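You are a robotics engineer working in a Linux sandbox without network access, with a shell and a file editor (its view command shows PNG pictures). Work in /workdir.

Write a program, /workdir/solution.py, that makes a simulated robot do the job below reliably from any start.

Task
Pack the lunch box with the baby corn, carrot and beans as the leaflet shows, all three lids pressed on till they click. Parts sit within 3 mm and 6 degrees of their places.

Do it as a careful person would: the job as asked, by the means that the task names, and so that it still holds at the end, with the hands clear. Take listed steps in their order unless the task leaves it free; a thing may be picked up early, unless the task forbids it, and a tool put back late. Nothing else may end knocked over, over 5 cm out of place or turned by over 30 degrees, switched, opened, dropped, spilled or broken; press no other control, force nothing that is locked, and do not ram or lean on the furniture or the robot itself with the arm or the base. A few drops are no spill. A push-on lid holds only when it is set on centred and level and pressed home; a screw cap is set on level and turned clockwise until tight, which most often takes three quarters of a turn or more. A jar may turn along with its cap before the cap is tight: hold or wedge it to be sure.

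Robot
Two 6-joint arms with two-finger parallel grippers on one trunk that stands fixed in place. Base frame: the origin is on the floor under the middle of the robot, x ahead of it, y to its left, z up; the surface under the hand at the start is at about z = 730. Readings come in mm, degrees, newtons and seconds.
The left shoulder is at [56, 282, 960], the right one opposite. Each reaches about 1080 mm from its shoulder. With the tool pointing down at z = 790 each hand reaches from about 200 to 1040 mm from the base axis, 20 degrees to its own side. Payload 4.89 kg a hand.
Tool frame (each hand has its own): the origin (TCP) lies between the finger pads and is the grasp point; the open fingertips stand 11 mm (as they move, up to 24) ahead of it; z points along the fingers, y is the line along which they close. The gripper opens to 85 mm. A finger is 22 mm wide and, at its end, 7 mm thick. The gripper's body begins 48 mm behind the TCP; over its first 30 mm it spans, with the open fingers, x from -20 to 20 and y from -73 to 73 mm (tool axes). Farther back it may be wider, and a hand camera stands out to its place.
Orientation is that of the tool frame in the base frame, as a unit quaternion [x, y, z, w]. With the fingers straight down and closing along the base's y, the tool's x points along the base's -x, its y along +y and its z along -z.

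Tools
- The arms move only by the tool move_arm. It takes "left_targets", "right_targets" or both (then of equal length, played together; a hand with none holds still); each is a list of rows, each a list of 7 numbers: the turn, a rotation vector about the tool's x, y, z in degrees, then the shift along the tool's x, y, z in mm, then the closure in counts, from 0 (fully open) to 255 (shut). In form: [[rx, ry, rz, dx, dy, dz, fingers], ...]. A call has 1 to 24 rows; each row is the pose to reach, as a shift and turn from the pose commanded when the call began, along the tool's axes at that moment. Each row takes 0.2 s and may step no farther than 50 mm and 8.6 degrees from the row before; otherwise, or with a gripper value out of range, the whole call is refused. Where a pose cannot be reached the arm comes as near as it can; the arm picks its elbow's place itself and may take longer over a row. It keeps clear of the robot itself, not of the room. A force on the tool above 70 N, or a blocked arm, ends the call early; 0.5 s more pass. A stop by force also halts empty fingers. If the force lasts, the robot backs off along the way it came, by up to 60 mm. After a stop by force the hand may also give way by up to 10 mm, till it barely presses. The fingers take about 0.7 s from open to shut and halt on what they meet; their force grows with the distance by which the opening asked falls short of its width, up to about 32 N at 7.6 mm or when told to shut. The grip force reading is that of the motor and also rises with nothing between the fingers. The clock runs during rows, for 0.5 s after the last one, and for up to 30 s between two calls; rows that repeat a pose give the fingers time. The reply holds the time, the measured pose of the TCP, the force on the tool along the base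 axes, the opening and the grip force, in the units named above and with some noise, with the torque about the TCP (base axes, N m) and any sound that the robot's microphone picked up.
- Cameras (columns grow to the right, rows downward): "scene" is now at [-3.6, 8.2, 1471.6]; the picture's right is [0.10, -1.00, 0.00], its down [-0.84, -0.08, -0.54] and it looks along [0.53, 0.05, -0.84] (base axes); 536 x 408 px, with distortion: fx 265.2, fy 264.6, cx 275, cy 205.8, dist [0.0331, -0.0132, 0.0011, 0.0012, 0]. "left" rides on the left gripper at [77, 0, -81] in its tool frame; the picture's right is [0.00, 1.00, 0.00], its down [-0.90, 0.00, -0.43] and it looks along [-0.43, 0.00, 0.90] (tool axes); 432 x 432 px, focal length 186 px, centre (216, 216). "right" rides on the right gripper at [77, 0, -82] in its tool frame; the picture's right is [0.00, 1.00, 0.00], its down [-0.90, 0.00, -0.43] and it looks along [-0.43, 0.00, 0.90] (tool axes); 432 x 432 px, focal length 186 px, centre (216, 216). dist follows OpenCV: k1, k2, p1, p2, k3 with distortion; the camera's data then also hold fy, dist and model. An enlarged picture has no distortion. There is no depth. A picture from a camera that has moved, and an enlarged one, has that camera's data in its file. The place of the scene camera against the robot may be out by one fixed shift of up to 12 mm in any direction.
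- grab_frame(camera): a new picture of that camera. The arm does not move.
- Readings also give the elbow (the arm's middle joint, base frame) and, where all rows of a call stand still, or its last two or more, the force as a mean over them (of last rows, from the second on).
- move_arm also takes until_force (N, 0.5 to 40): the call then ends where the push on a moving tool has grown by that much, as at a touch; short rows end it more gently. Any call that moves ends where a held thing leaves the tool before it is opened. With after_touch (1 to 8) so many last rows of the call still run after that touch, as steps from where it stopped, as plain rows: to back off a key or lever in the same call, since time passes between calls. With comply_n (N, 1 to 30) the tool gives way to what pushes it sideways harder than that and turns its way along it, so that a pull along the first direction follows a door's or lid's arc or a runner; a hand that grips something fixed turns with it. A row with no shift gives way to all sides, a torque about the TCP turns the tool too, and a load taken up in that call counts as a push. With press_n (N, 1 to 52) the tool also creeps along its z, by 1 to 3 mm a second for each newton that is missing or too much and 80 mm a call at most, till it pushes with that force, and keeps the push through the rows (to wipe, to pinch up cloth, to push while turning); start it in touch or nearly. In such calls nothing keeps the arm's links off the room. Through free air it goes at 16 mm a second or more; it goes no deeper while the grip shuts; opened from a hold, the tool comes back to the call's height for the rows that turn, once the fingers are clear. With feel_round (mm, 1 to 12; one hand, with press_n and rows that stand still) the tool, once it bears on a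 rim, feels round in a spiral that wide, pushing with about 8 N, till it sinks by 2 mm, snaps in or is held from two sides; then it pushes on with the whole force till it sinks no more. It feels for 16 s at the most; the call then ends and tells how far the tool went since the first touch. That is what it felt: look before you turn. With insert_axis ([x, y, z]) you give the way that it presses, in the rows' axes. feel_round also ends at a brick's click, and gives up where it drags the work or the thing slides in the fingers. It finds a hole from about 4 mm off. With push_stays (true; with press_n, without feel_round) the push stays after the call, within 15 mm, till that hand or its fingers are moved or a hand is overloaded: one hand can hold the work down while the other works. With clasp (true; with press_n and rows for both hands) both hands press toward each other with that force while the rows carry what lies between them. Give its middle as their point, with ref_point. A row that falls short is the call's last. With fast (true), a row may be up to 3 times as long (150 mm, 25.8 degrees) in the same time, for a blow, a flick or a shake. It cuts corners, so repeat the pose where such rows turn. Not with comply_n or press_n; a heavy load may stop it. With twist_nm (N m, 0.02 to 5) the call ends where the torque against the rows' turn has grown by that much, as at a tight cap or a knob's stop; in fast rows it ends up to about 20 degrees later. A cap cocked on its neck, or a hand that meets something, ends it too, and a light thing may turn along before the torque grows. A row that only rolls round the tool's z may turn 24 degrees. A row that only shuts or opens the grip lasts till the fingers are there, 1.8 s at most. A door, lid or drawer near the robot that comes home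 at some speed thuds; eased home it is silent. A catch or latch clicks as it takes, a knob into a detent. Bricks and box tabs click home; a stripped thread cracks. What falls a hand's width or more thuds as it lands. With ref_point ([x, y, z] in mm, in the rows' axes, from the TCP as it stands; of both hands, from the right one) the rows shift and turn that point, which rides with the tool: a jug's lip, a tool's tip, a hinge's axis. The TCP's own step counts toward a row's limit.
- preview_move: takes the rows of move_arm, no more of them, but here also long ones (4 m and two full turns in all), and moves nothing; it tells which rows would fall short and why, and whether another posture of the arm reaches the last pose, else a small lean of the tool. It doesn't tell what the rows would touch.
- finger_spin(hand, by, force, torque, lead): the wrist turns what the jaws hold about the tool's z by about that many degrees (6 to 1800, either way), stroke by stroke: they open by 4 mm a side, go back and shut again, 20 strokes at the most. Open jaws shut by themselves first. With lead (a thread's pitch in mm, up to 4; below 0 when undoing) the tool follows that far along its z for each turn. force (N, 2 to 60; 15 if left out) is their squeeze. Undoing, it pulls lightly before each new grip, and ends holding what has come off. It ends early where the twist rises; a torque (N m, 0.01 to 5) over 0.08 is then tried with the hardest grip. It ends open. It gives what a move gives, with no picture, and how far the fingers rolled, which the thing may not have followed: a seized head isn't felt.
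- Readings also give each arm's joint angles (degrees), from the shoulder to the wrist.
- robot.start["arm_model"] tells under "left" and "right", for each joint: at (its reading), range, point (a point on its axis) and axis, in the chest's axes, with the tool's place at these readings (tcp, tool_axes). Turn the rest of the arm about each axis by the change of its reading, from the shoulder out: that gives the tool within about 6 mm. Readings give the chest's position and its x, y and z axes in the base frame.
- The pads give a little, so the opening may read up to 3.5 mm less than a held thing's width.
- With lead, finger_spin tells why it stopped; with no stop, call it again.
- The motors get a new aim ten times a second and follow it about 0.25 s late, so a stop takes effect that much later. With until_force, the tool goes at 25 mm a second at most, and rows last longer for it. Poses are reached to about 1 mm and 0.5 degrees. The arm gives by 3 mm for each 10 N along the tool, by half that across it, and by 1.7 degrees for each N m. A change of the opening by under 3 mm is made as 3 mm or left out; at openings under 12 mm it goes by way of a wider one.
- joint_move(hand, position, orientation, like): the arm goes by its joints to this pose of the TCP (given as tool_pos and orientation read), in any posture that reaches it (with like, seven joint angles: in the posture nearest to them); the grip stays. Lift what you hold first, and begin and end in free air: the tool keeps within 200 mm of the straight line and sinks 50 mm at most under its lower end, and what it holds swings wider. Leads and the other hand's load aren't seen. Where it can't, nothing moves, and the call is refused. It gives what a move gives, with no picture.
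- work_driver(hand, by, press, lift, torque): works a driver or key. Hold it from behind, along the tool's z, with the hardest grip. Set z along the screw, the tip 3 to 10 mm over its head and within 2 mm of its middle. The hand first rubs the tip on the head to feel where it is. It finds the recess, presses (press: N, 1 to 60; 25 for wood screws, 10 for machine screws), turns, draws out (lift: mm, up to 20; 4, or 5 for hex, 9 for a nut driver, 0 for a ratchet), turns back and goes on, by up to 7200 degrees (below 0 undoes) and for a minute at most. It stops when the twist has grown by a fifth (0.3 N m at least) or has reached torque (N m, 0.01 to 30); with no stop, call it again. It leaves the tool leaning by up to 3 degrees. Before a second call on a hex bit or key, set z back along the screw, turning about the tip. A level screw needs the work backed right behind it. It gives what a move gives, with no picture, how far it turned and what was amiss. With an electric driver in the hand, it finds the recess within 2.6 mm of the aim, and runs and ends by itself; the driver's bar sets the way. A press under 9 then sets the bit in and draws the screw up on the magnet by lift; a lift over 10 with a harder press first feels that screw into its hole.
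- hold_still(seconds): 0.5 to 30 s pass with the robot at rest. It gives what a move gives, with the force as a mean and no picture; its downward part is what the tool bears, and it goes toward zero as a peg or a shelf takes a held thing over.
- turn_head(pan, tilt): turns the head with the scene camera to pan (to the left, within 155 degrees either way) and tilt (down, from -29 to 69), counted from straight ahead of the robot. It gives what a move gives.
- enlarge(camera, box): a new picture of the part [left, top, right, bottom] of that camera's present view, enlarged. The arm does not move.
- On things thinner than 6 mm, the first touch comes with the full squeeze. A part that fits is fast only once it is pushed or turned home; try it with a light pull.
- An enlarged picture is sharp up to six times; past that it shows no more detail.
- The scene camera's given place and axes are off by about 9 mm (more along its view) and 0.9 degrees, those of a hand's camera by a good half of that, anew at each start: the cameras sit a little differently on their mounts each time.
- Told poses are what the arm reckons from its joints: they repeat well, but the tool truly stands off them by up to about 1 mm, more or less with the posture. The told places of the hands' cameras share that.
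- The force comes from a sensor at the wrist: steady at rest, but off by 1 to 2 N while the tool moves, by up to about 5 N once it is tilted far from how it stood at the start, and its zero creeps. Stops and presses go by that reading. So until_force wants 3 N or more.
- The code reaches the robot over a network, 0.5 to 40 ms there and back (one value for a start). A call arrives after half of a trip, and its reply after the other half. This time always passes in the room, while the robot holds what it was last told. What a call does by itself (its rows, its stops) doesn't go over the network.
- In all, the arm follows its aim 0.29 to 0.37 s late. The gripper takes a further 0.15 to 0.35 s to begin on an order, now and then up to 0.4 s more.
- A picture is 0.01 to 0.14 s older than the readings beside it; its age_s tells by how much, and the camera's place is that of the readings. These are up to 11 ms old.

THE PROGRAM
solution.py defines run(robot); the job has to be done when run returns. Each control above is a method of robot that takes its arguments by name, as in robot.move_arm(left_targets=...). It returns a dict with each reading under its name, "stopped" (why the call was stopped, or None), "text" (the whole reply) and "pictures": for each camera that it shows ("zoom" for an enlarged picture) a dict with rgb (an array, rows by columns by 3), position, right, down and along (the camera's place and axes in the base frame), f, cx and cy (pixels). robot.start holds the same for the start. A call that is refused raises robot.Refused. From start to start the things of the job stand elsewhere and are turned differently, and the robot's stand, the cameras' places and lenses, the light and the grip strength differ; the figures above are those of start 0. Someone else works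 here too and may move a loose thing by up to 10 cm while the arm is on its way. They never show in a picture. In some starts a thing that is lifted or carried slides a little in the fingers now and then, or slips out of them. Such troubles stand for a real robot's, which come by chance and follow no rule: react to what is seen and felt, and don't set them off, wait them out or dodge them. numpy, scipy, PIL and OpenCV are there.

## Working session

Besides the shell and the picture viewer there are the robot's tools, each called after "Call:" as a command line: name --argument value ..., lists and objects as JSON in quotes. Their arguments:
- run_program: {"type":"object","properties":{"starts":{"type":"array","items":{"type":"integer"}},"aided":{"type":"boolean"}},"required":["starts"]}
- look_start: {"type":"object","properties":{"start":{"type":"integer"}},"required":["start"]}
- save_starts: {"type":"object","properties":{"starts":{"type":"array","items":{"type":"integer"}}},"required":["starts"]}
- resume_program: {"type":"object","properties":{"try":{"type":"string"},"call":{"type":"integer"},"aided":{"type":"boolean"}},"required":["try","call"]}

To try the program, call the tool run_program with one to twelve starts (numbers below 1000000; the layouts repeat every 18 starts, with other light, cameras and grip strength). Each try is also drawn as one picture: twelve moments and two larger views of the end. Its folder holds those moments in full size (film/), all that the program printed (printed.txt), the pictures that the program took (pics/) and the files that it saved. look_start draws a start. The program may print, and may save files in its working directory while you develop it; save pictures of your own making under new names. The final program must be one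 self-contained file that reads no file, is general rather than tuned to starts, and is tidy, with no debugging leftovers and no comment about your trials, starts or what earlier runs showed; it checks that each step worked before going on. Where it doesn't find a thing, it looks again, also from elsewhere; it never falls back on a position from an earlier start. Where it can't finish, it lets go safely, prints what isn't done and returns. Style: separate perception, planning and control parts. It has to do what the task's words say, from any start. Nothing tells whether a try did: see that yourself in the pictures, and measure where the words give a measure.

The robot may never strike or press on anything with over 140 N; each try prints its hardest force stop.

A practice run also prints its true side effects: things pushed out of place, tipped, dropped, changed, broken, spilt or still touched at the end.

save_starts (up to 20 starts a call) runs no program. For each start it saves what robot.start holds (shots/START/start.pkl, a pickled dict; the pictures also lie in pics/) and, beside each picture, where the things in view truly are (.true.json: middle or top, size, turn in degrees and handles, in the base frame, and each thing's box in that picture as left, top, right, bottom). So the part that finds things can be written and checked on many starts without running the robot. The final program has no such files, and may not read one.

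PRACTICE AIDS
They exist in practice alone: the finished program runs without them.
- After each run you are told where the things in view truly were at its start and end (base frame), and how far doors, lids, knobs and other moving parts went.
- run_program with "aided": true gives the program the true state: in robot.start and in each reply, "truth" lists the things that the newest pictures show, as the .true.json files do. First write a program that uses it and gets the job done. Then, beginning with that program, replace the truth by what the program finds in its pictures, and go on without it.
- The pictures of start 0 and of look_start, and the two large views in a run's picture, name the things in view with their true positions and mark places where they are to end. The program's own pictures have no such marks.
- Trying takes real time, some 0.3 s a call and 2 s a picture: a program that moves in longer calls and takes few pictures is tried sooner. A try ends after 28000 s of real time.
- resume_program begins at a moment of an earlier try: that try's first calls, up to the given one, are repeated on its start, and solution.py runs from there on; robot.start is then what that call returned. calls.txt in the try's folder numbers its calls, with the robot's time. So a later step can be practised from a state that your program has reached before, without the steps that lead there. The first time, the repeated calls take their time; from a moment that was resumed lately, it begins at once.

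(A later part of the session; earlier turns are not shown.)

```bash
cd /workdir; cat src/10_perception*
```

```text
# -------------------------------------------------------------------------------- perception

# For each tint: how much of it a colour holds, a damping for dark colours, and the share of
# the brightness from which a colour counts as that tint.
TINTS = {
    "teal": (lambda r, g, b: np.minimum(g, b) - r, 40, 0.11),
    "deep teal": (lambda r, g, b: np.maximum(np.minimum(g, b) - r, 0.1 * g), 5, 0.3),
    "pale teal": (lambda r, g, b: g - r, 10, 0.08),
    "green": (lambda r, g, b: np.minimum(2.2 * g - 2 * r, g - b), 15, 0.28),
    "yellow": (lambda r, g, b: g - b - np.maximum(r - g, 2 * (g - r) - 0.1 * g), 40, 0.11),
    "orange": (lambda r, g, b: np.minimum(g - b, r - g), 100, 0.15),
    "red": (lambda r, g, b: r - 2 * g + b, 30, 0.30),
    "white": (lambda r, g, b: np.minimum(r, b) - 0.7 * np.maximum(r, g), 100, 0.08),
    "wood": (lambda r, g, b: r - g, 10, 0.13),
}
BOARD_COLOUR = np.array([1.0, 0.774, 0.644])    # under white light
RIM_WIDTH = 3.0


def tint_score(colours, tint, burnt_out=0.0):
    """About +1 for colours of this tint, 0 at its border and -1 or less for others.

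    Yellow and orange fade where a picture is overexposed; they score at least `burnt_out` there.
    """
    amount, damping, border = TINTS[tint]
    red, green, blue = np.moveaxis(colours, -1, 0)
    score = amount(red, green, blue) / (colours.max(-1) + damping) / border - 1
    if tint in ("yellow", "orange"):
        score = np.where((red > 248) & (green > 205), np.maximum(score, burnt_out), score)
    return score


def camera_pose(picture):
    left, _, right = np.linalg.svd(np.transpose([picture[k] for k in ("right", "down", "along")]))
    pose = frame(*picture["position"])
    pose[:3, :3] = left @ right
    return pose


class View:
    """A picture with the place of its camera: a mount on a carrier, which is the hand."""

    def __init__(self, picture, carrier, mount, gains=1.0):
        self.image = np.minimum(picture["rgb"] * gains / np.min(gains), 255).astype(np.float32)
        self.focal = picture["f"]
        self.centre = np.array([picture["cx"], picture["cy"]]) - 0.5
        self.carrier = carrier
        self.camera = carrier @ mount
        self.hidden = np.zeros(self.image.shape[:2], np.uint8)

    def project(self, points):
        """The pixels of these points, and the size of a pixel there in mm."""
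        local = (np.asarray(points) - self.camera[:3, 3]) @ self.camera[:3, :3]
        grain = np.maximum(local[..., 2], 1.0) / self.focal
        return local[..., :2] / grain[..., None] + self.centre, grain

    def window(self, points):
        """The square part of the picture that holds these points; None if that is all of it."""
        size = len(self.image)
        pixels = np.clip(self.project(points)[0], 0, size)
        side = int(max(np.ptp(pixels, axis=0).max(), size / 6))
        left, top = np.clip((pixels.min(0) + pixels.max(0) - side) / 2, 0, size - side).astype(int).tolist()
        return [left, top, left + side, top + side] if side < 0.92 * size else None

    def hide(self, points):
        """Marks what lies within the outline of these points as not to be looked at."""
        pixels = np.clip(self.project(points)[0], -2e4, 2e4).astype(np.int32)
        cv2.fillConvexPoly(self.hidden, cv2.convexHull(pixels), 1)

    def sample(self, pixels):
        """The colours at a grid of pixels, and which of them can be seen."""
        u, v = np.moveaxis(pixels.astype(np.float32), -1, 0)
        colours = cv2.remap(self.image, u, v, cv2.INTER_LINEAR, borderMode=cv2.BORDER_REPLICATE)
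        return colours, cv2.remap(self.hidden, u, v, cv2.INTER_NEAREST, borderValue=1) == 0

    def plan_view(self, pose, half, cell):
        """The square round a pose's origin as seen down its z: columns along x, rows along y."""
        steps = np.arange(-round(half / cell), round(half / cell) + 1) * cell
        x, y = np.meshgrid(steps, steps)
        return self.sample(self.project(apply(pose, np.dstack([x, y, 0 * x])))[0])


def block_matches(layer, length, width):
    """How well, and at which yaw, a block of this size in cells stands out at each cell."""
    size, middle = layer.shape[::-1], ((len(layer) - 1) / 2,) * 2
    length, width = int(length) | 1, int(width) | 1
    best, best_yaw = np.full(layer.shape, -1.0, np.float32), np.zeros(layer.shape)
    for yaw in np.arange(0, 180, np.clip(50 * width / length, 2, 5)):
        spin = cv2.getRotationMatrix2D(middle, yaw, 1)
        spun = cv2.warpAffine(layer, spin, size)
        half = cv2.blur(spun, (length // 2 | 1, width))
        side, end = cv2.blur(spun, (length, 3)), cv2.blur(spun, (3, width))
        inside = np.minimum(np.roll(half, length // 4, 1), np.roll(half, -(length // 4), 1))
        around = [np.roll(side, sign * (width // 2 + 5), 0) for sign in (1, -1)]
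        around += [np.roll(end, sign * (length // 2 + 5), 1) for sign in (1, -1)]
        match = inside - (np.max(around, 0) + np.mean(around, 0)) / 2
        match = cv2.warpAffine(match, spin, size, flags=cv2.INTER_LINEAR | cv2.WARP_INVERSE_MAP)
        best_yaw[match > best] = yaw
        best = np.maximum(best, match)
    return best, best_yaw


def ring_matches(colours, seen, radius):
    """How well a thin, bright, closed ring of about this radius in cells lies round each cell."""
    light = np.log(colours.min(-1) + 20)
    ridges = cv2.morphologyEx(light, cv2.MORPH_TOPHAT, np.ones((5, 5)))
    ridges = np.clip(ridges / 0.15 - 0.2, 0, 1) * seen
    y, x = np.mgrid[-20:21, -20:21]
    band = np.clip(1 - (np.hypot(x, y) / radius - 0.93) ** 2 / 0.13, 0, 1)
    sector = np.floor(np.arctan2(y, x) / np.pi * 6) % 12
    arcs = [cv2.filter2D(ridges, -1, band * (sector == k) / radius) for k in range(12)]
    return cv2.blur(np.minimum(np.sort(arcs, 0)[:4], 1).mean(0), (3, 3)), np.zeros(light.shape)


def detect(view, kind, around, half, count):
    """Rough level poses, at the height of `around`, of up to `count` things like this kind."""
    middle, cell = frame(*around[:3, 3]), 1.5
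    colours, seen = view.plan_view(raised(middle, kind.shape[:, 2].mean()), half * 1.2 + 60, cell)
    length, width = np.ptp(kind.shape, axis=0)[:2] / cell
    if kind.tint == "rim":
        match, yaws = ring_matches(colours, seen, length / 2)
    else:
        layer = np.clip(0.5 + 1.5 * tint_score(colours, kind.tint), 0, 1) * seen
        match, yaws = block_matches(layer.astype(np.float32), length, max(width, 3))
    y, x = (np.indices(match.shape) - len(match) // 2) * cell
    match[np.maximum(abs(x), abs(y)) > half] = 0
    poses = []
    while len(poses) < count and match.max() > 0.2:
        peak = np.unravel_index(match.argmax(), match.shape)
        local = frame(x[peak], y[peak], 0, yaws[peak])
        poses.append(middle @ local)
        offsets = abs(apply(inverse(local), np.dstack([x, y, 0 * x])))
        match[(offsets[..., 0] < length * cell * 0.8) & (offsets[..., 1] < width * cell * 0.6 + 4)] = 0
    return poses


def detect_broad(views, kind, around, half):
    """The poses of broad patches with the tint and outline of this kind, the likeliest first."""
    middle, cell = frame(*around[:3, 3]), 3.0
    plans = [view.plan_view(middle, half + kind.size[1] * 0.7, cell) for view in views]
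    mask = sum(np.clip(tint_score(colours, kind.tint), -0.3, 0.3) * seen for colours, seen in plans) > 0
    mask = ndimage.binary_opening(ndimage.binary_fill_holes(ndimage.binary_closing(mask)), iterations=4)
    patches = cv2.findContours(mask.astype(np.uint8), cv2.RETR_EXTERNAL, cv2.CHAIN_APPROX_SIMPLE)[0]
    fits = []
    for centre, (across, along), yaw in map(cv2.minAreaRect, patches):
        if min(across, along) * cell > 0.8 * kind.size[0]:
            x, y = (np.array(centre) - len(mask) // 2) * cell
            rough = middle @ frame(x, y, 0, wrapped(yaw + 90 * (across > along), 180))
            fits.append(fit(kind, rough, views, (30, 30, *kind.spread), (24.0, 16.0, 8.0, 4.0, 2.0)))
    return [pose for pose, quality in sorted(fits, key=lambda f: -f[1]) if quality > 0.4]


def outline(view, kind, pose):
    """Points of a thing, in its own frame, along its outline, and the outward ways in the picture."""
    pixels = view.project(apply(pose, kind.shape))[0]
    corners = cv2.convexHull(pixels.astype(np.float32), returnPoints=False)[:, 0]
    points, normals = [], []
    for a, b in zip(corners, np.roll(corners, -1)):
        du, dv = pixels[b] - pixels[a]
        length = np.hypot(du, dv) + 1e-9
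        count = int(np.clip(0.45 * length ** 0.75, 1, 120))
        shares = (np.arange(count)[:, None] + 0.5) / count
        points.append(kind.shape[a] + shares * (kind.shape[b] - kind.shape[a]))
        normals.append(np.tile([dv / length, -du / length], (count, 1)))
    return np.vstack(points), np.vstack(normals)


class Trace:
    """The edges that a view shows within `reach` mm of a thing's supposed outline."""

    def __init__(self, view, kind, pose, reach):
        points, normals = outline(view, kind, pose)
        pixels, grain = view.project(apply(pose, points))
        margin = RIM_WIDTH / 2 if kind.tint == "rim" else 0.0
        stride = np.maximum((reach + margin) / grain / 14, 0.4)[:, None] * normals
        steps = np.arange(-20, 21)
        lines = pixels[:, None] + stride[:, None] * steps[:, None]
        samples = [view.sample(lines + (shift * normals[:, ::-1] * [1, -1])[:, None])
                   for shift in (-1, 0, 1)]
        colours = np.mean([sample[0] for sample in samples], 0)
        seen = samples[1][1][:, 12:29].all(1)
        step_mm = np.linalg.norm(stride, axis=1) * grain
        if kind.tint == "rim":
            strength = sharp = self.rim_strength(colours, margin / step_mm)
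        else:
            score = tint_score(colours, kind.tint, burnt_out=0.45)
            strength, sharp = self.fall(np.clip(score, -1.5, 0.8)), self.fall(score)
        within = abs(steps) * step_mm[:, None] <= np.maximum(reach, 2 * grain)[:, None]
        peak = (strength * within * (1 - (steps / 24) ** 2)).argmax(1)
        rows = np.arange(len(peak))
        weights = (np.maximum(sharp, 0) * (abs(steps - steps[peak, None]) <= 4)) ** 3 + 1e-12
        offsets = np.clip(weights @ steps / weights.sum(1), steps[peak] - 4, steps[peak] + 4)
        found = seen & (strength[rows, peak] > 0.035)
        self.view, self.visible = view, int(seen.sum())
        self.points, self.normals = points[found], normals[found]
        self.pixels = (pixels + stride * offsets[:, None])[found]
        blurred = kind.dim_foot & (points[:, 2] < kind.shape[:, 2].max() - 0.5)
        self.doubt = (np.hypot(0.5, 0.25 / grain) * np.where(blurred, 4, 1))[found]

    @staticmethod
    def fall(values):
        return -ndimage.gaussian_filter1d(values, 1.5, axis=1, order=1, mode="nearest")

    def rim_strength(self, colours, half_width):
        """High where the light rises half a rim before and falls half a rim after."""
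        fall = self.fall(np.log(colours.min(-1) + 20))
        rows, columns = np.indices(fall.shape)
        after, before = (np.maximum(sign * ndimage.map_coordinates(
            fall, [rows, columns + sign * half_width[:, None]], order=1), 0) for sign in (1, -1))
        return 4 * np.sqrt((after + 0.001) * (before + 0.001))

    def misses(self, pose):
        """How far each edge lies off the outline at this pose, in units of its uncertainty."""
        pixels = self.view.project(apply(pose, self.points))[0]
        return ((pixels - self.pixels) * self.normals).sum(1) / self.doubt


def adjust(misses, start, spread):
    """The values, expected within `spread` of zero, that make the misses least."""
    spread = np.asarray(spread, float)
    free = spread > 0

    def filled(values):
        full = np.zeros(len(spread))
        full[free] = values
        return full

    def costs(values):
        miss = misses(filled(values))
        return np.r_[np.sign(miss) * np.sqrt(np.log1p(miss ** 2 / 3) / 2), values / spread[free]]

    return filled(least_squares(costs, start[free], x_scale=spread[free], max_nfev=25).x)


def agreement(traces, pose):
    """The share of the visible outline that fits this pose, in the view that fits worst."""
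    shares = [[(abs(trace.misses(pose)) < 2.5).sum() / max(trace.visible, 15) for trace in group]
              for _, group in groupby(traces, key=lambda trace: trace.view)]
    return min(0.7 * max(share) + 0.3 * min(share) for share in shares)


def fit(kind, guess, views, spread=None, reaches=(7.0, 4.0, 2.0, 1.2)):
    """The pose near a guess at which a thing's outline fits the views, and how well it does."""
    spread = (20, 20, *kind.spread) if spread is None else spread
    change = np.zeros(6)
    for reach in reaches:
        traces = [Trace(view, part, guess @ frame(*change), reach)
                  for view in views for part in (kind, kind.fringe) if part]
        change = adjust(lambda values: np.concatenate(
            [trace.misses(guess @ frame(*values)) for trace in traces]) / reach, change, spread)
    pose = guess @ frame(*change)
    return pose, agreement(traces, pose)


def ways_to_lie(kind):
    """Changes to a rough level pose from which to begin fitting."""
    if kind is POT:
        return [frame()] + [frame(z=-4, yaw=yaw, pitch=22) for yaw in (0, 90, 180, 270)]
    shifts = (0, 9, -9) if kind.size[0] > 150 else (0,)
    return [frame(shift, yaw=yaw) for shift in shifts for yaw in np.arange(0, kind.period, 180)]


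def recognise(kind, rough, views, spread=None):
    """The best fit over the ways in which a thing may lie; worthless if another sort fits better."""
    fits = [(*fit(sort, rough @ way, views, spread), sort)
            for sort in (LOOK_ALIKES if kind in LOOK_ALIKES else [kind]) for way in ways_to_lie(sort)]
    pose, quality, sort = max(fits, key=lambda f: f[1])
    return pose, quality * (sort is kind)


def find_row(view, kind, middle):
    """The poses of the pieces that lie flat, side by side, round a pose; the plainest first."""
    askew = np.degrees(kind.girth / kind.size[0])
    fits = [fit(kind, middle @ frame(0, y, 0, yaw), [view], (10, 10, 0, 15, 0, 0), (6.0, 3.0, 1.2))
            for y in np.linspace(-1.5, 1.5, 9) * kind.girth for yaw in (0, askew, -askew)]
    poses = []
    for pose, quality in sorted(fits, key=lambda f: -f[1]):
        beside = [abs((inverse(other) @ pose)[1, 3]) / kind.girth for other in (middle, *poses)]
        if quality > 0.35 and beside[0] < 1.65 and min(beside[1:], default=1) > 0.75:
            poses.append(pose)
    return [pose for pose in poses if fit(kind, pose, [view], (5, 5, 8, 2, 0, 0))[0][2, 3] < pose[2, 3] + 5.5]


def calibrate(views, mount, box):
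    """The camera's true mount and the box's pose from several views, and how well they fit."""
    def box_at(values):
        for view in views:
            view.camera = view.carrier @ mount @ frame(*values[6:])
        return box @ frame(*values[:6])

    def misses(values):
        pose = box_at(values)
        return np.concatenate([trace.misses(pose) for trace in traces]) / reach

    change = np.zeros(12)
    for reach in (14.0, 8.0, 4.0, 2.0, 1.2):
        traces = [Trace(view, BOX, box_at(change), reach) for view in views]
        change = adjust(misses, change, (30, 30, 0.1, 10, 0, 0, 6, 6, 15, 0.7, 0.7, 0.7))
    return mount @ frame(*change[6:]), box_at(change), agreement(traces, box_at(change))


def face_box(views, box):
    """The box's pose, turned so that the wall before the pot's pocket lies on its -y side."""
    def ridge(view, pose):
        x, y = np.meshgrid(np.arange(-40.0, 40.0), PARTITION_Y + np.array([-3, 0, 3]))
        colours, seen = view.sample(view.project(apply(pose, np.dstack([x, y, 0 * x + 12])))[0])
        before, top, behind = np.log(colours.sum(-1) + 30)
        return np.clip(np.minimum(top - before, top - behind), 0, 0.2) @ seen.all(0)

    return max(box, box @ HALF_TURN, key=lambda pose: sum(ridge(view, pose) for view in views))


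def rough_balance(picture):
    """Gains that make the brighter half of a picture nearly grey."""
    colours = picture["rgb"].reshape(-1, 3) + 1.0
    colours = colours[colours.min(1) >= np.median(colours.min(1))]
    gains = 1 / np.median(colours / colours[:, :1], 0)
    return gains / gains.mean()


def white_balance(views, box):
    """Gains that give the board round the box the colour that it has under white light."""
    around = apply(box, [slab(BOX.size[0] + gap, BOX.size[1] + gap, -22, -22, 60)
                         for gap in range(70, 110, 4)])
    samples = [view.sample(view.project(around)[0]) for view in views]
    colours = np.vstack([colours[seen] for colours, seen in samples]) + 1
    gains = BOARD_COLOUR / np.median(colours / colours[:, :1], 0)
    return gains / gains.mean()


def finger_shapes(width):
    """Points round each finger and its links, in the hand's frame."""
    inner, tip = width / 2 - 1, fingertip(width) + 1.5
    section = [(12.5, inner, -tip), (12.5, inner + 10, -tip), (14, inner + 18, 12 - tip),
               (12.5, inner, 38 - tip), (21, inner + 36, 48 - tip), (21, inner + 36, 75)]
    finger = np.array([(sign * x, y, z) for x, y, z in section for sign in (1, -1)])
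    return [finger, finger * [1, -1, 1], slab(44, 90, 44, 75)]


def fingertip(width):
    """How far the fingertips stand ahead of the grasp point at this opening."""
    return float(np.interp(width, [0, 20, 41, 60, 85], [24.3, 24, 22, 18.5, 11]))
```

```bash
cd /workdir; cat src/20_planning* src/30_control*
```

```text
# ---------------------------------------------------------------------------------- planning

PUSH_GAP = 10.0         # a finger gets down between two pieces that lie this far apart


@dataclass(eq=False)
class Thing:
    kind: Kind
    pose: np.ndarray


@dataclass(eq=False)
class Grasp:
    hand: np.ndarray
    girth: float
    opening: float
    cost: float


@dataclass(eq=False)
class Stroke:
    """A sideways move of the hand that shifts a piece, from beside it or bearing on its top."""
    start: np.ndarray
    end: np.ndarray
    opening: float
    bears: bool = False


class Layout:
    """What is known of the things on the table."""

    def __init__(self):
        self.box = self.board = None
        self.loose, self.holders = [], []
        self.packed = {}        # for each filled place, its part's pose in the box's frame

    @property
    def shell(self):
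        return SHUT_BOX if LID_PLACE in self.packed else BOX

    def target(self, place):
        return self.box @ self.packed.get(place.base, frame()) @ place.pose

    def part_at(self, place):
        return Thing(place.kind, self.box @ self.packed[place])

    def pack(self, place, pose):
        self.packed[place] = inverse(self.box) @ pose

    def unpack(self, place):
        self.loose.append(self.part_at(place))
        del self.packed[place]

    def error(self, place):
        """The pose of a packed part in the frame of its place."""
        return inverse(self.target(place)) @ self.part_at(place).pose

    def things(self, but=None):
        return ([thing for thing in self.loose if thing is not but]
                + [self.part_at(place) for place in self.packed if place is not but])

    def filled(self, kind):
        return [place for place in LEAFLET if place.kind is kind and place in self.packed]

    def middle(self, kind):
        return np.mean([self.target(place) for place in LEAFLET if place.kind is kind], axis=0)

    def wanted(self, kind):
        return sum(place.kind is kind and place not in self.packed for place in LEAFLET)

    def beyond_board(self, point):
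        """How far a point lies outside the board's outline; negative within it."""
        return float((abs(apply(inverse(self.board), point)) - np.divide(BOARD.size, 2))[:2].max())

    def obstacles(self, but=None):
        things = [Thing(BOARD, self.board), Thing(BOX, self.box), *self.things(but)]
        return Obstacles([(thing.pose, thing.kind.blocks) for thing in things] + self.holders)


class Obstacles:
    """Blocks that reach down to the table."""

    def __init__(self, groups):
        blocks = [(pose, block) for pose, group in groups for block in group]
        self.into = np.array([inverse(pose @ frame(*block[:3])) for pose, block in blocks])
        self.half = np.array([(block[3] / 2, block[4] / 2, 0) for _, block in blocks])

    def clearance(self, points):
        local = self.into[:, :3, :3] @ points.T + self.into[:, :3, 3:]
        local[:, :2] = abs(local[:, :2])
        return min((local - self.half[..., None]).max(1).min(), points[:, 2].min() - TABLE_Z)


def surroundings(kind, pose, margin=15.0):
    length, width, height = kind.size
    return apply(pose, slab(length + 2 * margin, width + 2 * margin, -height / 2, height / 2))


def rested(kind, pose):
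    """A measured pose, made exact if the thing lies flat on the table, the board or its holder."""
    heights = surroundings(kind, pose, 0)[:4, 2]
    for surface in (TABLE_Z, BOARD_Z, BOARD_Z + kind.perch):
        if abs(heights.mean() - surface) < 2.7 and np.ptp(heights) < 6:
            return at_height(levelled(pose), surface + kind.size[2] / 2)
    return pose


def finger_undersides(opening, girth):
    """Points on the faces of the fingers that look down, in the hand's frame."""
    profile = [(0, 0), (3.2, 0), (6.5, 0), (8.5, 7.5), (11, 9.5), (14, 12)]
    profile += [(out, 24.5 + 0.75 * out) for out in range(17, 33, 3)]
    return np.array([(x, side * (opening / 2 + out), up - fingertip(girth))
                     for x in np.linspace(-11, 11, 9) for out, up in profile for side in (1, -1)])


def holds_on(thing):
    """The frames at which the fingers could close on a thing, each with its girth and a cost."""
    kind, pose = thing.kind, thing.pose
    if kind.round:
        uphill = np.degrees(np.arctan2(pose[2, 1], pose[2, 0]))
        yaws = (uphill, uphill + 180) if tilt(pose) > 8 else range(0, 360, 20)
        return [(pose @ frame(yaw=yaw), kind.girth, 0.0) for yaw in yaws]
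    holds = [(pose @ frame(shift, yaw=yaw), kind.girth, abs(shift) / 8)
             for yaw in (0, 180) for shift in range(-30, 31, 6)]
    if kind.size[0] < FULL_OPENING:
        holds += [(pose @ frame(0, shift, 0, yaw), kind.size[0], 6 + abs(shift) / 8)
                  for yaw in (90, -90) for shift in range(-6, 7, 3)]
    return holds


def plan_grasps(thing, layout):
    """The grasps of a thing that leave the fingers clear of all else, the best first."""
    obstacles, grasps = layout.obstacles(but=thing), []
    for centre, girth, cost in holds_on(thing):
        x, y, z, yaw, pitch, _ = coords(centre)
        for lean, lift, margin in product({pitch, 0.0}, (0, 1.8), (6, 3.5, 2)):
            hand = frame(x, y, z, yaw, lean) @ frame(z=thing.kind.bite + lift + fingertip(girth))
            opening = min(girth + 2 * margin, FULL_OPENING)
            room = min(obstacles.clearance(apply(hand, finger_undersides(width, girth)))
                       for width in (opening, girth))
            camera_out = max(layout.beyond_board(apply(hand, CAMERA_SPOT)), 0)
            if room > 0.8:
                grasps.append(Grasp(hand, girth, opening, cost + abs(pitch - lean) / 8 + lift
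                                    + 4 / margin - 3 * min(room, 2.4) + camera_out / 100))
    return sorted(grasps, key=lambda grasp: grasp.cost)


def hold_of(thing, hand):
    """The pose of a thing in the hand that has closed on it, which centres and squares it."""
    x, _, z, yaw, _, _ = coords(inverse(hand) @ thing.pose)
    up = (inverse(hand) @ thing.pose)[:3, 2]
    square = 0 if thing.kind.round else 90 * round(yaw / 90)
    return frame(x, 0, z, pitch=np.degrees(np.arctan2(up[0], up[2]))) @ frame(yaw=square)


def well_held(held):
    """Whether a thing sits in the hand so that it can go into its place like this."""
    x, _, z, yaw, _, _ = coords(held.pose)
    depth = z + held.kind.bite + fingertip(held.kind.girth)
    return (abs(x) < held.kind.size[0] / 6 and abs(depth) < 7 and tilt(held.pose) < 7
            and abs(wrapped(yaw, 180)) < 45)


def plan_release(hand, girth, place, layout):
    """Where to let a piece go that the fingers cannot take right down to its place in a row.

    One that rolls is let go nearer to the row's middle, if the fingers get lower there.
    """
    obstacles = layout.obstacles()
    fingers = np.vstack([finger_undersides(width, girth) for width in (girth, girth + LET_GO)])
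    to_middle = (layout.middle(place.kind) - layout.target(place))[:3, 3]
    pitch = np.linalg.norm(to_middle)
    leeway = min(pitch, 2 * pitch - girth - PUSH_GAP) if layout.filled(place.kind) else pitch
    options = []
    for shift in np.arange(0, max(leeway * place.kind.rolls, 0) + 0.1, 0.5):
        pose = frame(*to_middle * shift / max(pitch, 1)) @ hand
        while obstacles.clearance(apply(pose, fingers)) < 1.3:
            pose = raised(pose, 0.5)
        options.append((pose[2, 3] + shift / 2, pose))
    return min(options, key=lambda option: option[0])[1]


def sideways_errors(kind, error):
    """How far the two ends of a piece lie to the side of its place."""
    return apply(error, [(side * kind.size[0] / 3, 0, 0) for side in (1, -1)])[:, 1]


def misfit(error):
    """A part's error as a share of what the task allows."""
    x, y, _, yaw, _, _ = coords(error)
    return max(np.hypot(x, y) / 3, abs(yaw) / 6)


def plan_push(place, layout):
    """The stroke with which one finger's pad slides a piece to its place, if there is room."""
    kind, obstacles = place.kind, layout.obstacles(but=place)
    front, back = sideways_errors(kind, layout.error(place))
    way = -np.sign(front + back)
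    along = kind.size[0] / 3 * way * (back - front) / (abs(front) + abs(back))
    heading = frame(along, yaw=90 - 90 * way)
    first, last = layout.part_at(place).pose @ heading, layout.target(place) @ heading
    shares = np.linspace(0, 1, 3 + int(apart(first, last) / 3))[:, None, None]
    best, best_score = None, -np.inf
    for tip, gap, roll, opening in product(np.linspace(-1.5, kind.size[2] / 2 - 1.6, 5), (2, 1.2, 0.6),
                                           (0, 7, 14), range(25, 86, 5)):
        pad = frame(0, -kind.width_at(tip) / 2, tip, roll=roll) @ frame(0, opening / 2, fingertip(opening))
        start, end = first @ frame(0, -gap) @ pad, last @ pad
        a, b = (apply(hand, finger_undersides(opening, opening)) for hand in (start, end))
        score = min(obstacles.clearance(a), gap) - tip / 8 - roll / 30
        if score > best_score:
            room = min(obstacles.clearance((a + (b - a) * shares).reshape(-1, 3)), gap)
            score = room - tip / 8 - roll / 30
            if room > 0.5 and score > best_score:
                best, best_score = Stroke(start, end, opening), score
    return best


def plan_roll(place, layout):
    """The stroke with which the fingertips roll a piece over by one face toward its place."""
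    kind, obstacles, opening = place.kind, layout.obstacles(but=place), 14
    way = -np.sign(layout.error(place)[1, 3])
    for lead in np.arange(4, 9, 0.5):
        start = layout.part_at(place).pose @ frame(-4, way * lead, kind.size[2] / 2 + fingertip(opening), 90 * way)
        if kind.rolls and obstacles.clearance(apply(raised(start, 2), finger_undersides(opening, opening))) > 1.2:
            return Stroke(start, start @ frame(0.83 * kind.girth), opening, bears=True)
    return None


def plan_nudge(kind, layout, fussy):
    """The next stroke that tidies a row, if one is called for and can be made."""
    for place in sorted(layout.filled(kind), key=lambda place: -misfit(layout.error(place))):
        error = layout.error(place)
        _, aside, _, yaw, _, _ = abs(coords(error))
        if aside > 2.1 or yaw > 4.2 or (fussy and abs(sideways_errors(kind, error)).max() > 1.2):
            stroke = plan_push(place, layout) or (aside > 2.4 and plan_roll(place, layout))
            if stroke:
                return stroke
    return None


def free_spots(thing, layout):
    """Poses on the board where a thing can be laid down and taken afresh, the nearest first."""
    obstacles = layout.obstacles(but=thing)
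    length, width, height = thing.kind.size
    x, y = np.meshgrid(np.arange(-length / 2 - 20, length / 2 + 25, 5), np.arange(-width / 2 - 28, width / 2 + 33, 5))
    footprint = np.c_[x.ravel(), y.ravel(), np.full(x.size, 2 - height / 2)]
    spots = [frame(*apply(layout.board, (u, v, 0))[:2], BOARD_Z + height / 2, coords(thing.pose)[3] + turn)
             for u in range(-100, 101, 20) for v in range(-340, 341, 20) for turn in (0, 45, -45, 90)]
    for spot in sorted(spots, key=lambda spot: apart(spot, thing.pose)):
        corners = apply(spot, slab(length, width, 0, 0))
        if max(map(layout.beyond_board, corners)) < -15 and obstacles.clearance(apply(spot, footprint)) > 1:
            yield spot


# ----------------------------------------------------------------------------------- control

CRUISE_Z = 845.0        # at this height a hand and its load pass over everything on the board
WRIST_RANGE = 163.0
PRESS_LIMIT = 52.0


class Arm:
    """One arm with its gripper and camera. Keeps track of the pose last commanded."""

    def __init__(self, robot, side):
        self.robot, self.side = robot, side
        self.reply = robot.start
        self.aim = self.pose
        self.counts = self.to_counts(self.width)
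        self.held = None        # a Thing, with its pose in the hand's frame
        self.held_width = 0.0
        self.clicks = 0
        model = robot.start["arm_model"][side]
        self.shoulder = np.array(model["point"][0][:2])
        self.sign = np.sign(self.shoulder[1])
        self.arm_offset = np.subtract(model["point"][1], model["point"][0]) @ model["axis"][1]
        self.picture = robot.start["pictures"][side]
        self.told_mount = inverse(self.pose) @ camera_pose(self.picture)
        self.mount = self.told_mount
        self.gains = rough_balance(self.picture)

    def reading(self, name):
        return self.reply[f"{self.side}_{name}"]

    @property
    def pose(self):
        tool = frame(*self.reading("tool_pos"))
        tool[:3, :3] = Rotation.from_quat(self.reading("orientation")).as_matrix()
        return tool @ UPRIGHT

    @property
    def width(self):
        return self.reading("gripper_width")

    @property
    def push(self):
        return self.reading("ft_force")[2]

    @staticmethod
    def to_counts(width):
        return int(np.clip(round(255 * (1 - width / FULL_OPENING)), 0, 255))

    def view(self, points=None):
        """A new picture from the hand's camera, enlarged to show these points."""
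        window = None if points is None else View(self.picture, self.pose, self.mount).window(points)
        if window is None:
            picture = self.robot.grab_frame(camera=self.side)["pictures"][self.side]
        else:
            picture = self.robot.enlarge(camera=self.side, box=window)["pictures"]["zoom"]
        hand = camera_pose(picture) @ inverse(self.told_mount)
        hand[:3, 3] = self.pose[:3, 3]
        view = View(picture, hand, self.mount, self.gains)
        for shape in finger_shapes(self.width):
            view.hide(apply(hand, shape))
        return view

    def heading(self, pose):
        """The hand's yaw at this place when the wrist is in the middle of its range."""
        dx, dy = pose[:2, 3] - self.shoulder
        return np.degrees(np.arctan2(dy, dx) - np.arcsin(np.clip(self.arm_offset / np.hypot(dx, dy), -1, 1)))

    def wrist_turn(self, pose):
        return wrapped(coords(pose)[3] - self.heading(pose))

    def strain(self, pose):
        """A cost for how near a pose brings the wrist to the end of its range."""
        share = abs(self.wrist_turn(pose)) / WRIST_RANGE
        return 0.5 * share ** 2 if share < 1 else np.inf

    def handiest(self, pose):
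        """This pose or its half turn, whichever the wrist comes to more easily."""
        return min(pose, pose @ HALF_TURN, key=lambda hand: self.strain(hand)
                   + abs(self.wrist_turn(hand) - self.wrist_turn(self.aim)) / 180)

    def targets(self, poses):
        rows, last = [], np.zeros(3)
        for pose in poses:
            step = UPRIGHT @ inverse(self.aim) @ pose @ UPRIGHT
            turn = Rotation.from_matrix(step[:3, :3]).as_rotvec(degrees=True)
            if np.linalg.norm(turn - last) > 180:
                turn *= 1 - 360 / np.linalg.norm(turn)
            rows.append([*turn.tolist(), *step[:3, 3].tolist(), self.counts])
            last = turn
        return {f"{self.side}_targets": rows}

    def path(self, poses, step=48.0, turn=8.4):
        """Row poses through these poses, slower at each corner and within the wrist's range."""
        corners = [coords(pose) for pose in (self.aim, *poses)]
        for corner, pose in zip(corners, (self.aim, *poses)):
            corner[3] = self.heading(pose) + self.wrist_turn(pose)
        rows = []
        for a, b in zip(corners, corners[1:]):
            length = max(np.linalg.norm((b - a)[:3]) / step, np.abs(b - a)[3:].sum() / turn)
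            weights = [1.0] if length < 0.4 else [0.35] + [1.0] * int(np.ceil(length - 0.7)) + [0.35]
            if length > 1e-3:
                rows += [frame(*(a + (b - a) * share)) for share in np.cumsum(weights) / sum(weights)]
        return rows or [poses[-1]]

    def can_reach(self, *poses):
        preview = self.robot.preview_move(**self.targets(self.path(poses, step=400, turn=60)))
        return "every row is in reach" in preview["text"]

    def play(self, poses, **options):
        """Goes through the poses, a row each. Tells whether a touch that was asked for came."""
        for first in range(0, len(poses), 24):
            batch = poses[first:first + 24]
            self.reply = self.robot.move_arm(**self.targets(batch), **options)
            start, self.aim = self.aim, batch[-1]
            self.clicks += bool(re.search("heard:.*(snap|click)", self.reply["text"]))
            stop = self.reply["stopped"]
            if stop and "row's line" in stop:
                way = (self.aim - start)[:3, 3]
                short = (self.aim - self.pose)[:3, 3] @ way / max(way @ way, 1e-9)
                self.aim = frame(*-short * way) @ self.aim
                return True
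            if stop or "out of reach" in self.reply["text"]:
                self.aim = self.pose
                if stop and "as was asked" in stop:
                    return True
                raise Setback(stop or f"the {self.side} hand cannot reach there")
        return False

    def move(self, *poses, width=None, step=48.0):
        """Moves through free air, and draws the tracked aim toward where the hand has come."""
        if width is not None:
            self.counts = self.to_counts(width)
        self.play(self.path(poses, step) + [poses[-1]])
        self.aim = self.aim @ frame(*coords(inverse(self.aim) @ self.pose) / 2)

    def travel(self, goal, width=None):
        """Goes up, across and down; the fingers change their opening only once they are up."""
        start, end = (at_height(pose, max(pose[2, 3], CRUISE_Z)) for pose in (self.aim, goal))
        if width is not None and self.aim[2, 3] < CRUISE_Z - 3:
            self.move(start)
        self.move(start, end, goal, width=width)

    def grip(self, width):
        self.counts = self.to_counts(width)
        self.play([self.aim])

    def take(self, thing):
        self.held, self.held_width = thing, self.width

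    def let_go(self, by=LET_GO):
        self.held = None
        self.grip(self.width + by)

    def probe(self, depth, step=1.5, force=3.5):
        """Goes straight down till it touches; tells how much of the depth was left."""
        floor = self.aim[2, 3] - depth
        depths = np.linspace(0, depth, int(max(np.ceil(depth / step), 1)) + 1)[1:]
        self.play([raised(self.aim, -down) for down in depths], until_force=force)
        return self.pose[2, 3] - floor

    def settle(self, goal):
        """Comes back to a pose from a little aside till the hand stops very near to it."""
        close_enough, aside = np.array([0.2, 0.2, 9, 0.13, 0.3, 0.3]), np.array([9, 9, 0, 4, 2, 2])
        for patience in np.linspace(1, 1.8, 12):
            miss = coords(inverse(goal) @ self.pose)
            off = abs(miss) > close_enough * patience
            if not off.any():
                return
            aim = self.aim @ frame(*(-0.7 * miss * off))
            self.play([raised(aim @ frame(*(aside * off * patience)), 8), aim, aim])

    def rub(self, radius):
        """Circles, wider and wider, while it bears lightly on what it touches."""
        centre = raised(self.aim, -1.0)
        radii, angles = np.linspace(0.5, radius, 21), np.arange(21) * np.radians(50)
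        self.play([centre, *(centre @ frame(r * np.cos(a), r * np.sin(a)) for r, a in zip(radii, angles)), centre])

    def sweep(self, stroke):
        """Makes a stroke, unless the fingers do not get down to where it begins."""
        turn = inverse(stroke.start) @ self.handiest(stroke.start)
        self.travel(raised(stroke.start @ turn, 45), width=stroke.opening)
        turn = frame(0, (self.width - stroke.opening) / 2) @ turn
        start, end = stroke.start @ turn, stroke.end @ turn
        self.settle(raised(start, 45))
        if self.probe(41, step=3) > 2:
            return
        self.probe(4 + 3 * stroke.bears, step=1, force=3)
        short = self.pose[2, 3] - start[2, 3]
        self.play([raised(self.aim, -0.9 if stroke.bears else 0.9 * (short > 0.8))])
        goal = at_height(end @ inverse(self.pose) @ self.aim, self.aim[2, 3])
        self.play(self.path([goal], step=1.5, turn=2), until_force=8)
        for _ in range(2):
            if apart(self.pose, end) > 0.45:
                self.play([frame(*np.clip((end - self.pose)[:2, 3], -1, 1)) @ self.aim])
        if not stroke.bears:
            self.play([frame(*-0.8 * stroke.end[:2, 1]) @ self.aim])

    def press(self):
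        """Pushes down harder and harder till there is a click, and eases off again."""
        start, clicks, rest = self.aim, self.clicks, self.push
        for depth in np.arange(2.5, 30, 2.5):
            self.play([raised(start, -depth)])
            if self.clicks > clicks or self.push - rest > PRESS_LIMIT:
                break
        self.move(raised(start, 5), step=8)


class Arms:
    """The two arms, of which one works while the other stands aside."""

    def __init__(self, robot):
        self.left, self.right = Arm(robot, "left"), Arm(robot, "right")
        self.active = self.left

    @property
    def idle(self):
        return self.right if self.active is self.left else self.left

    def use(self, arm):
        if arm is not self.active:
            self.park()
            self.active = arm
        return arm

    def park(self):
        self.active.travel(frame(480, 440 * self.active.sign, 1030))
```

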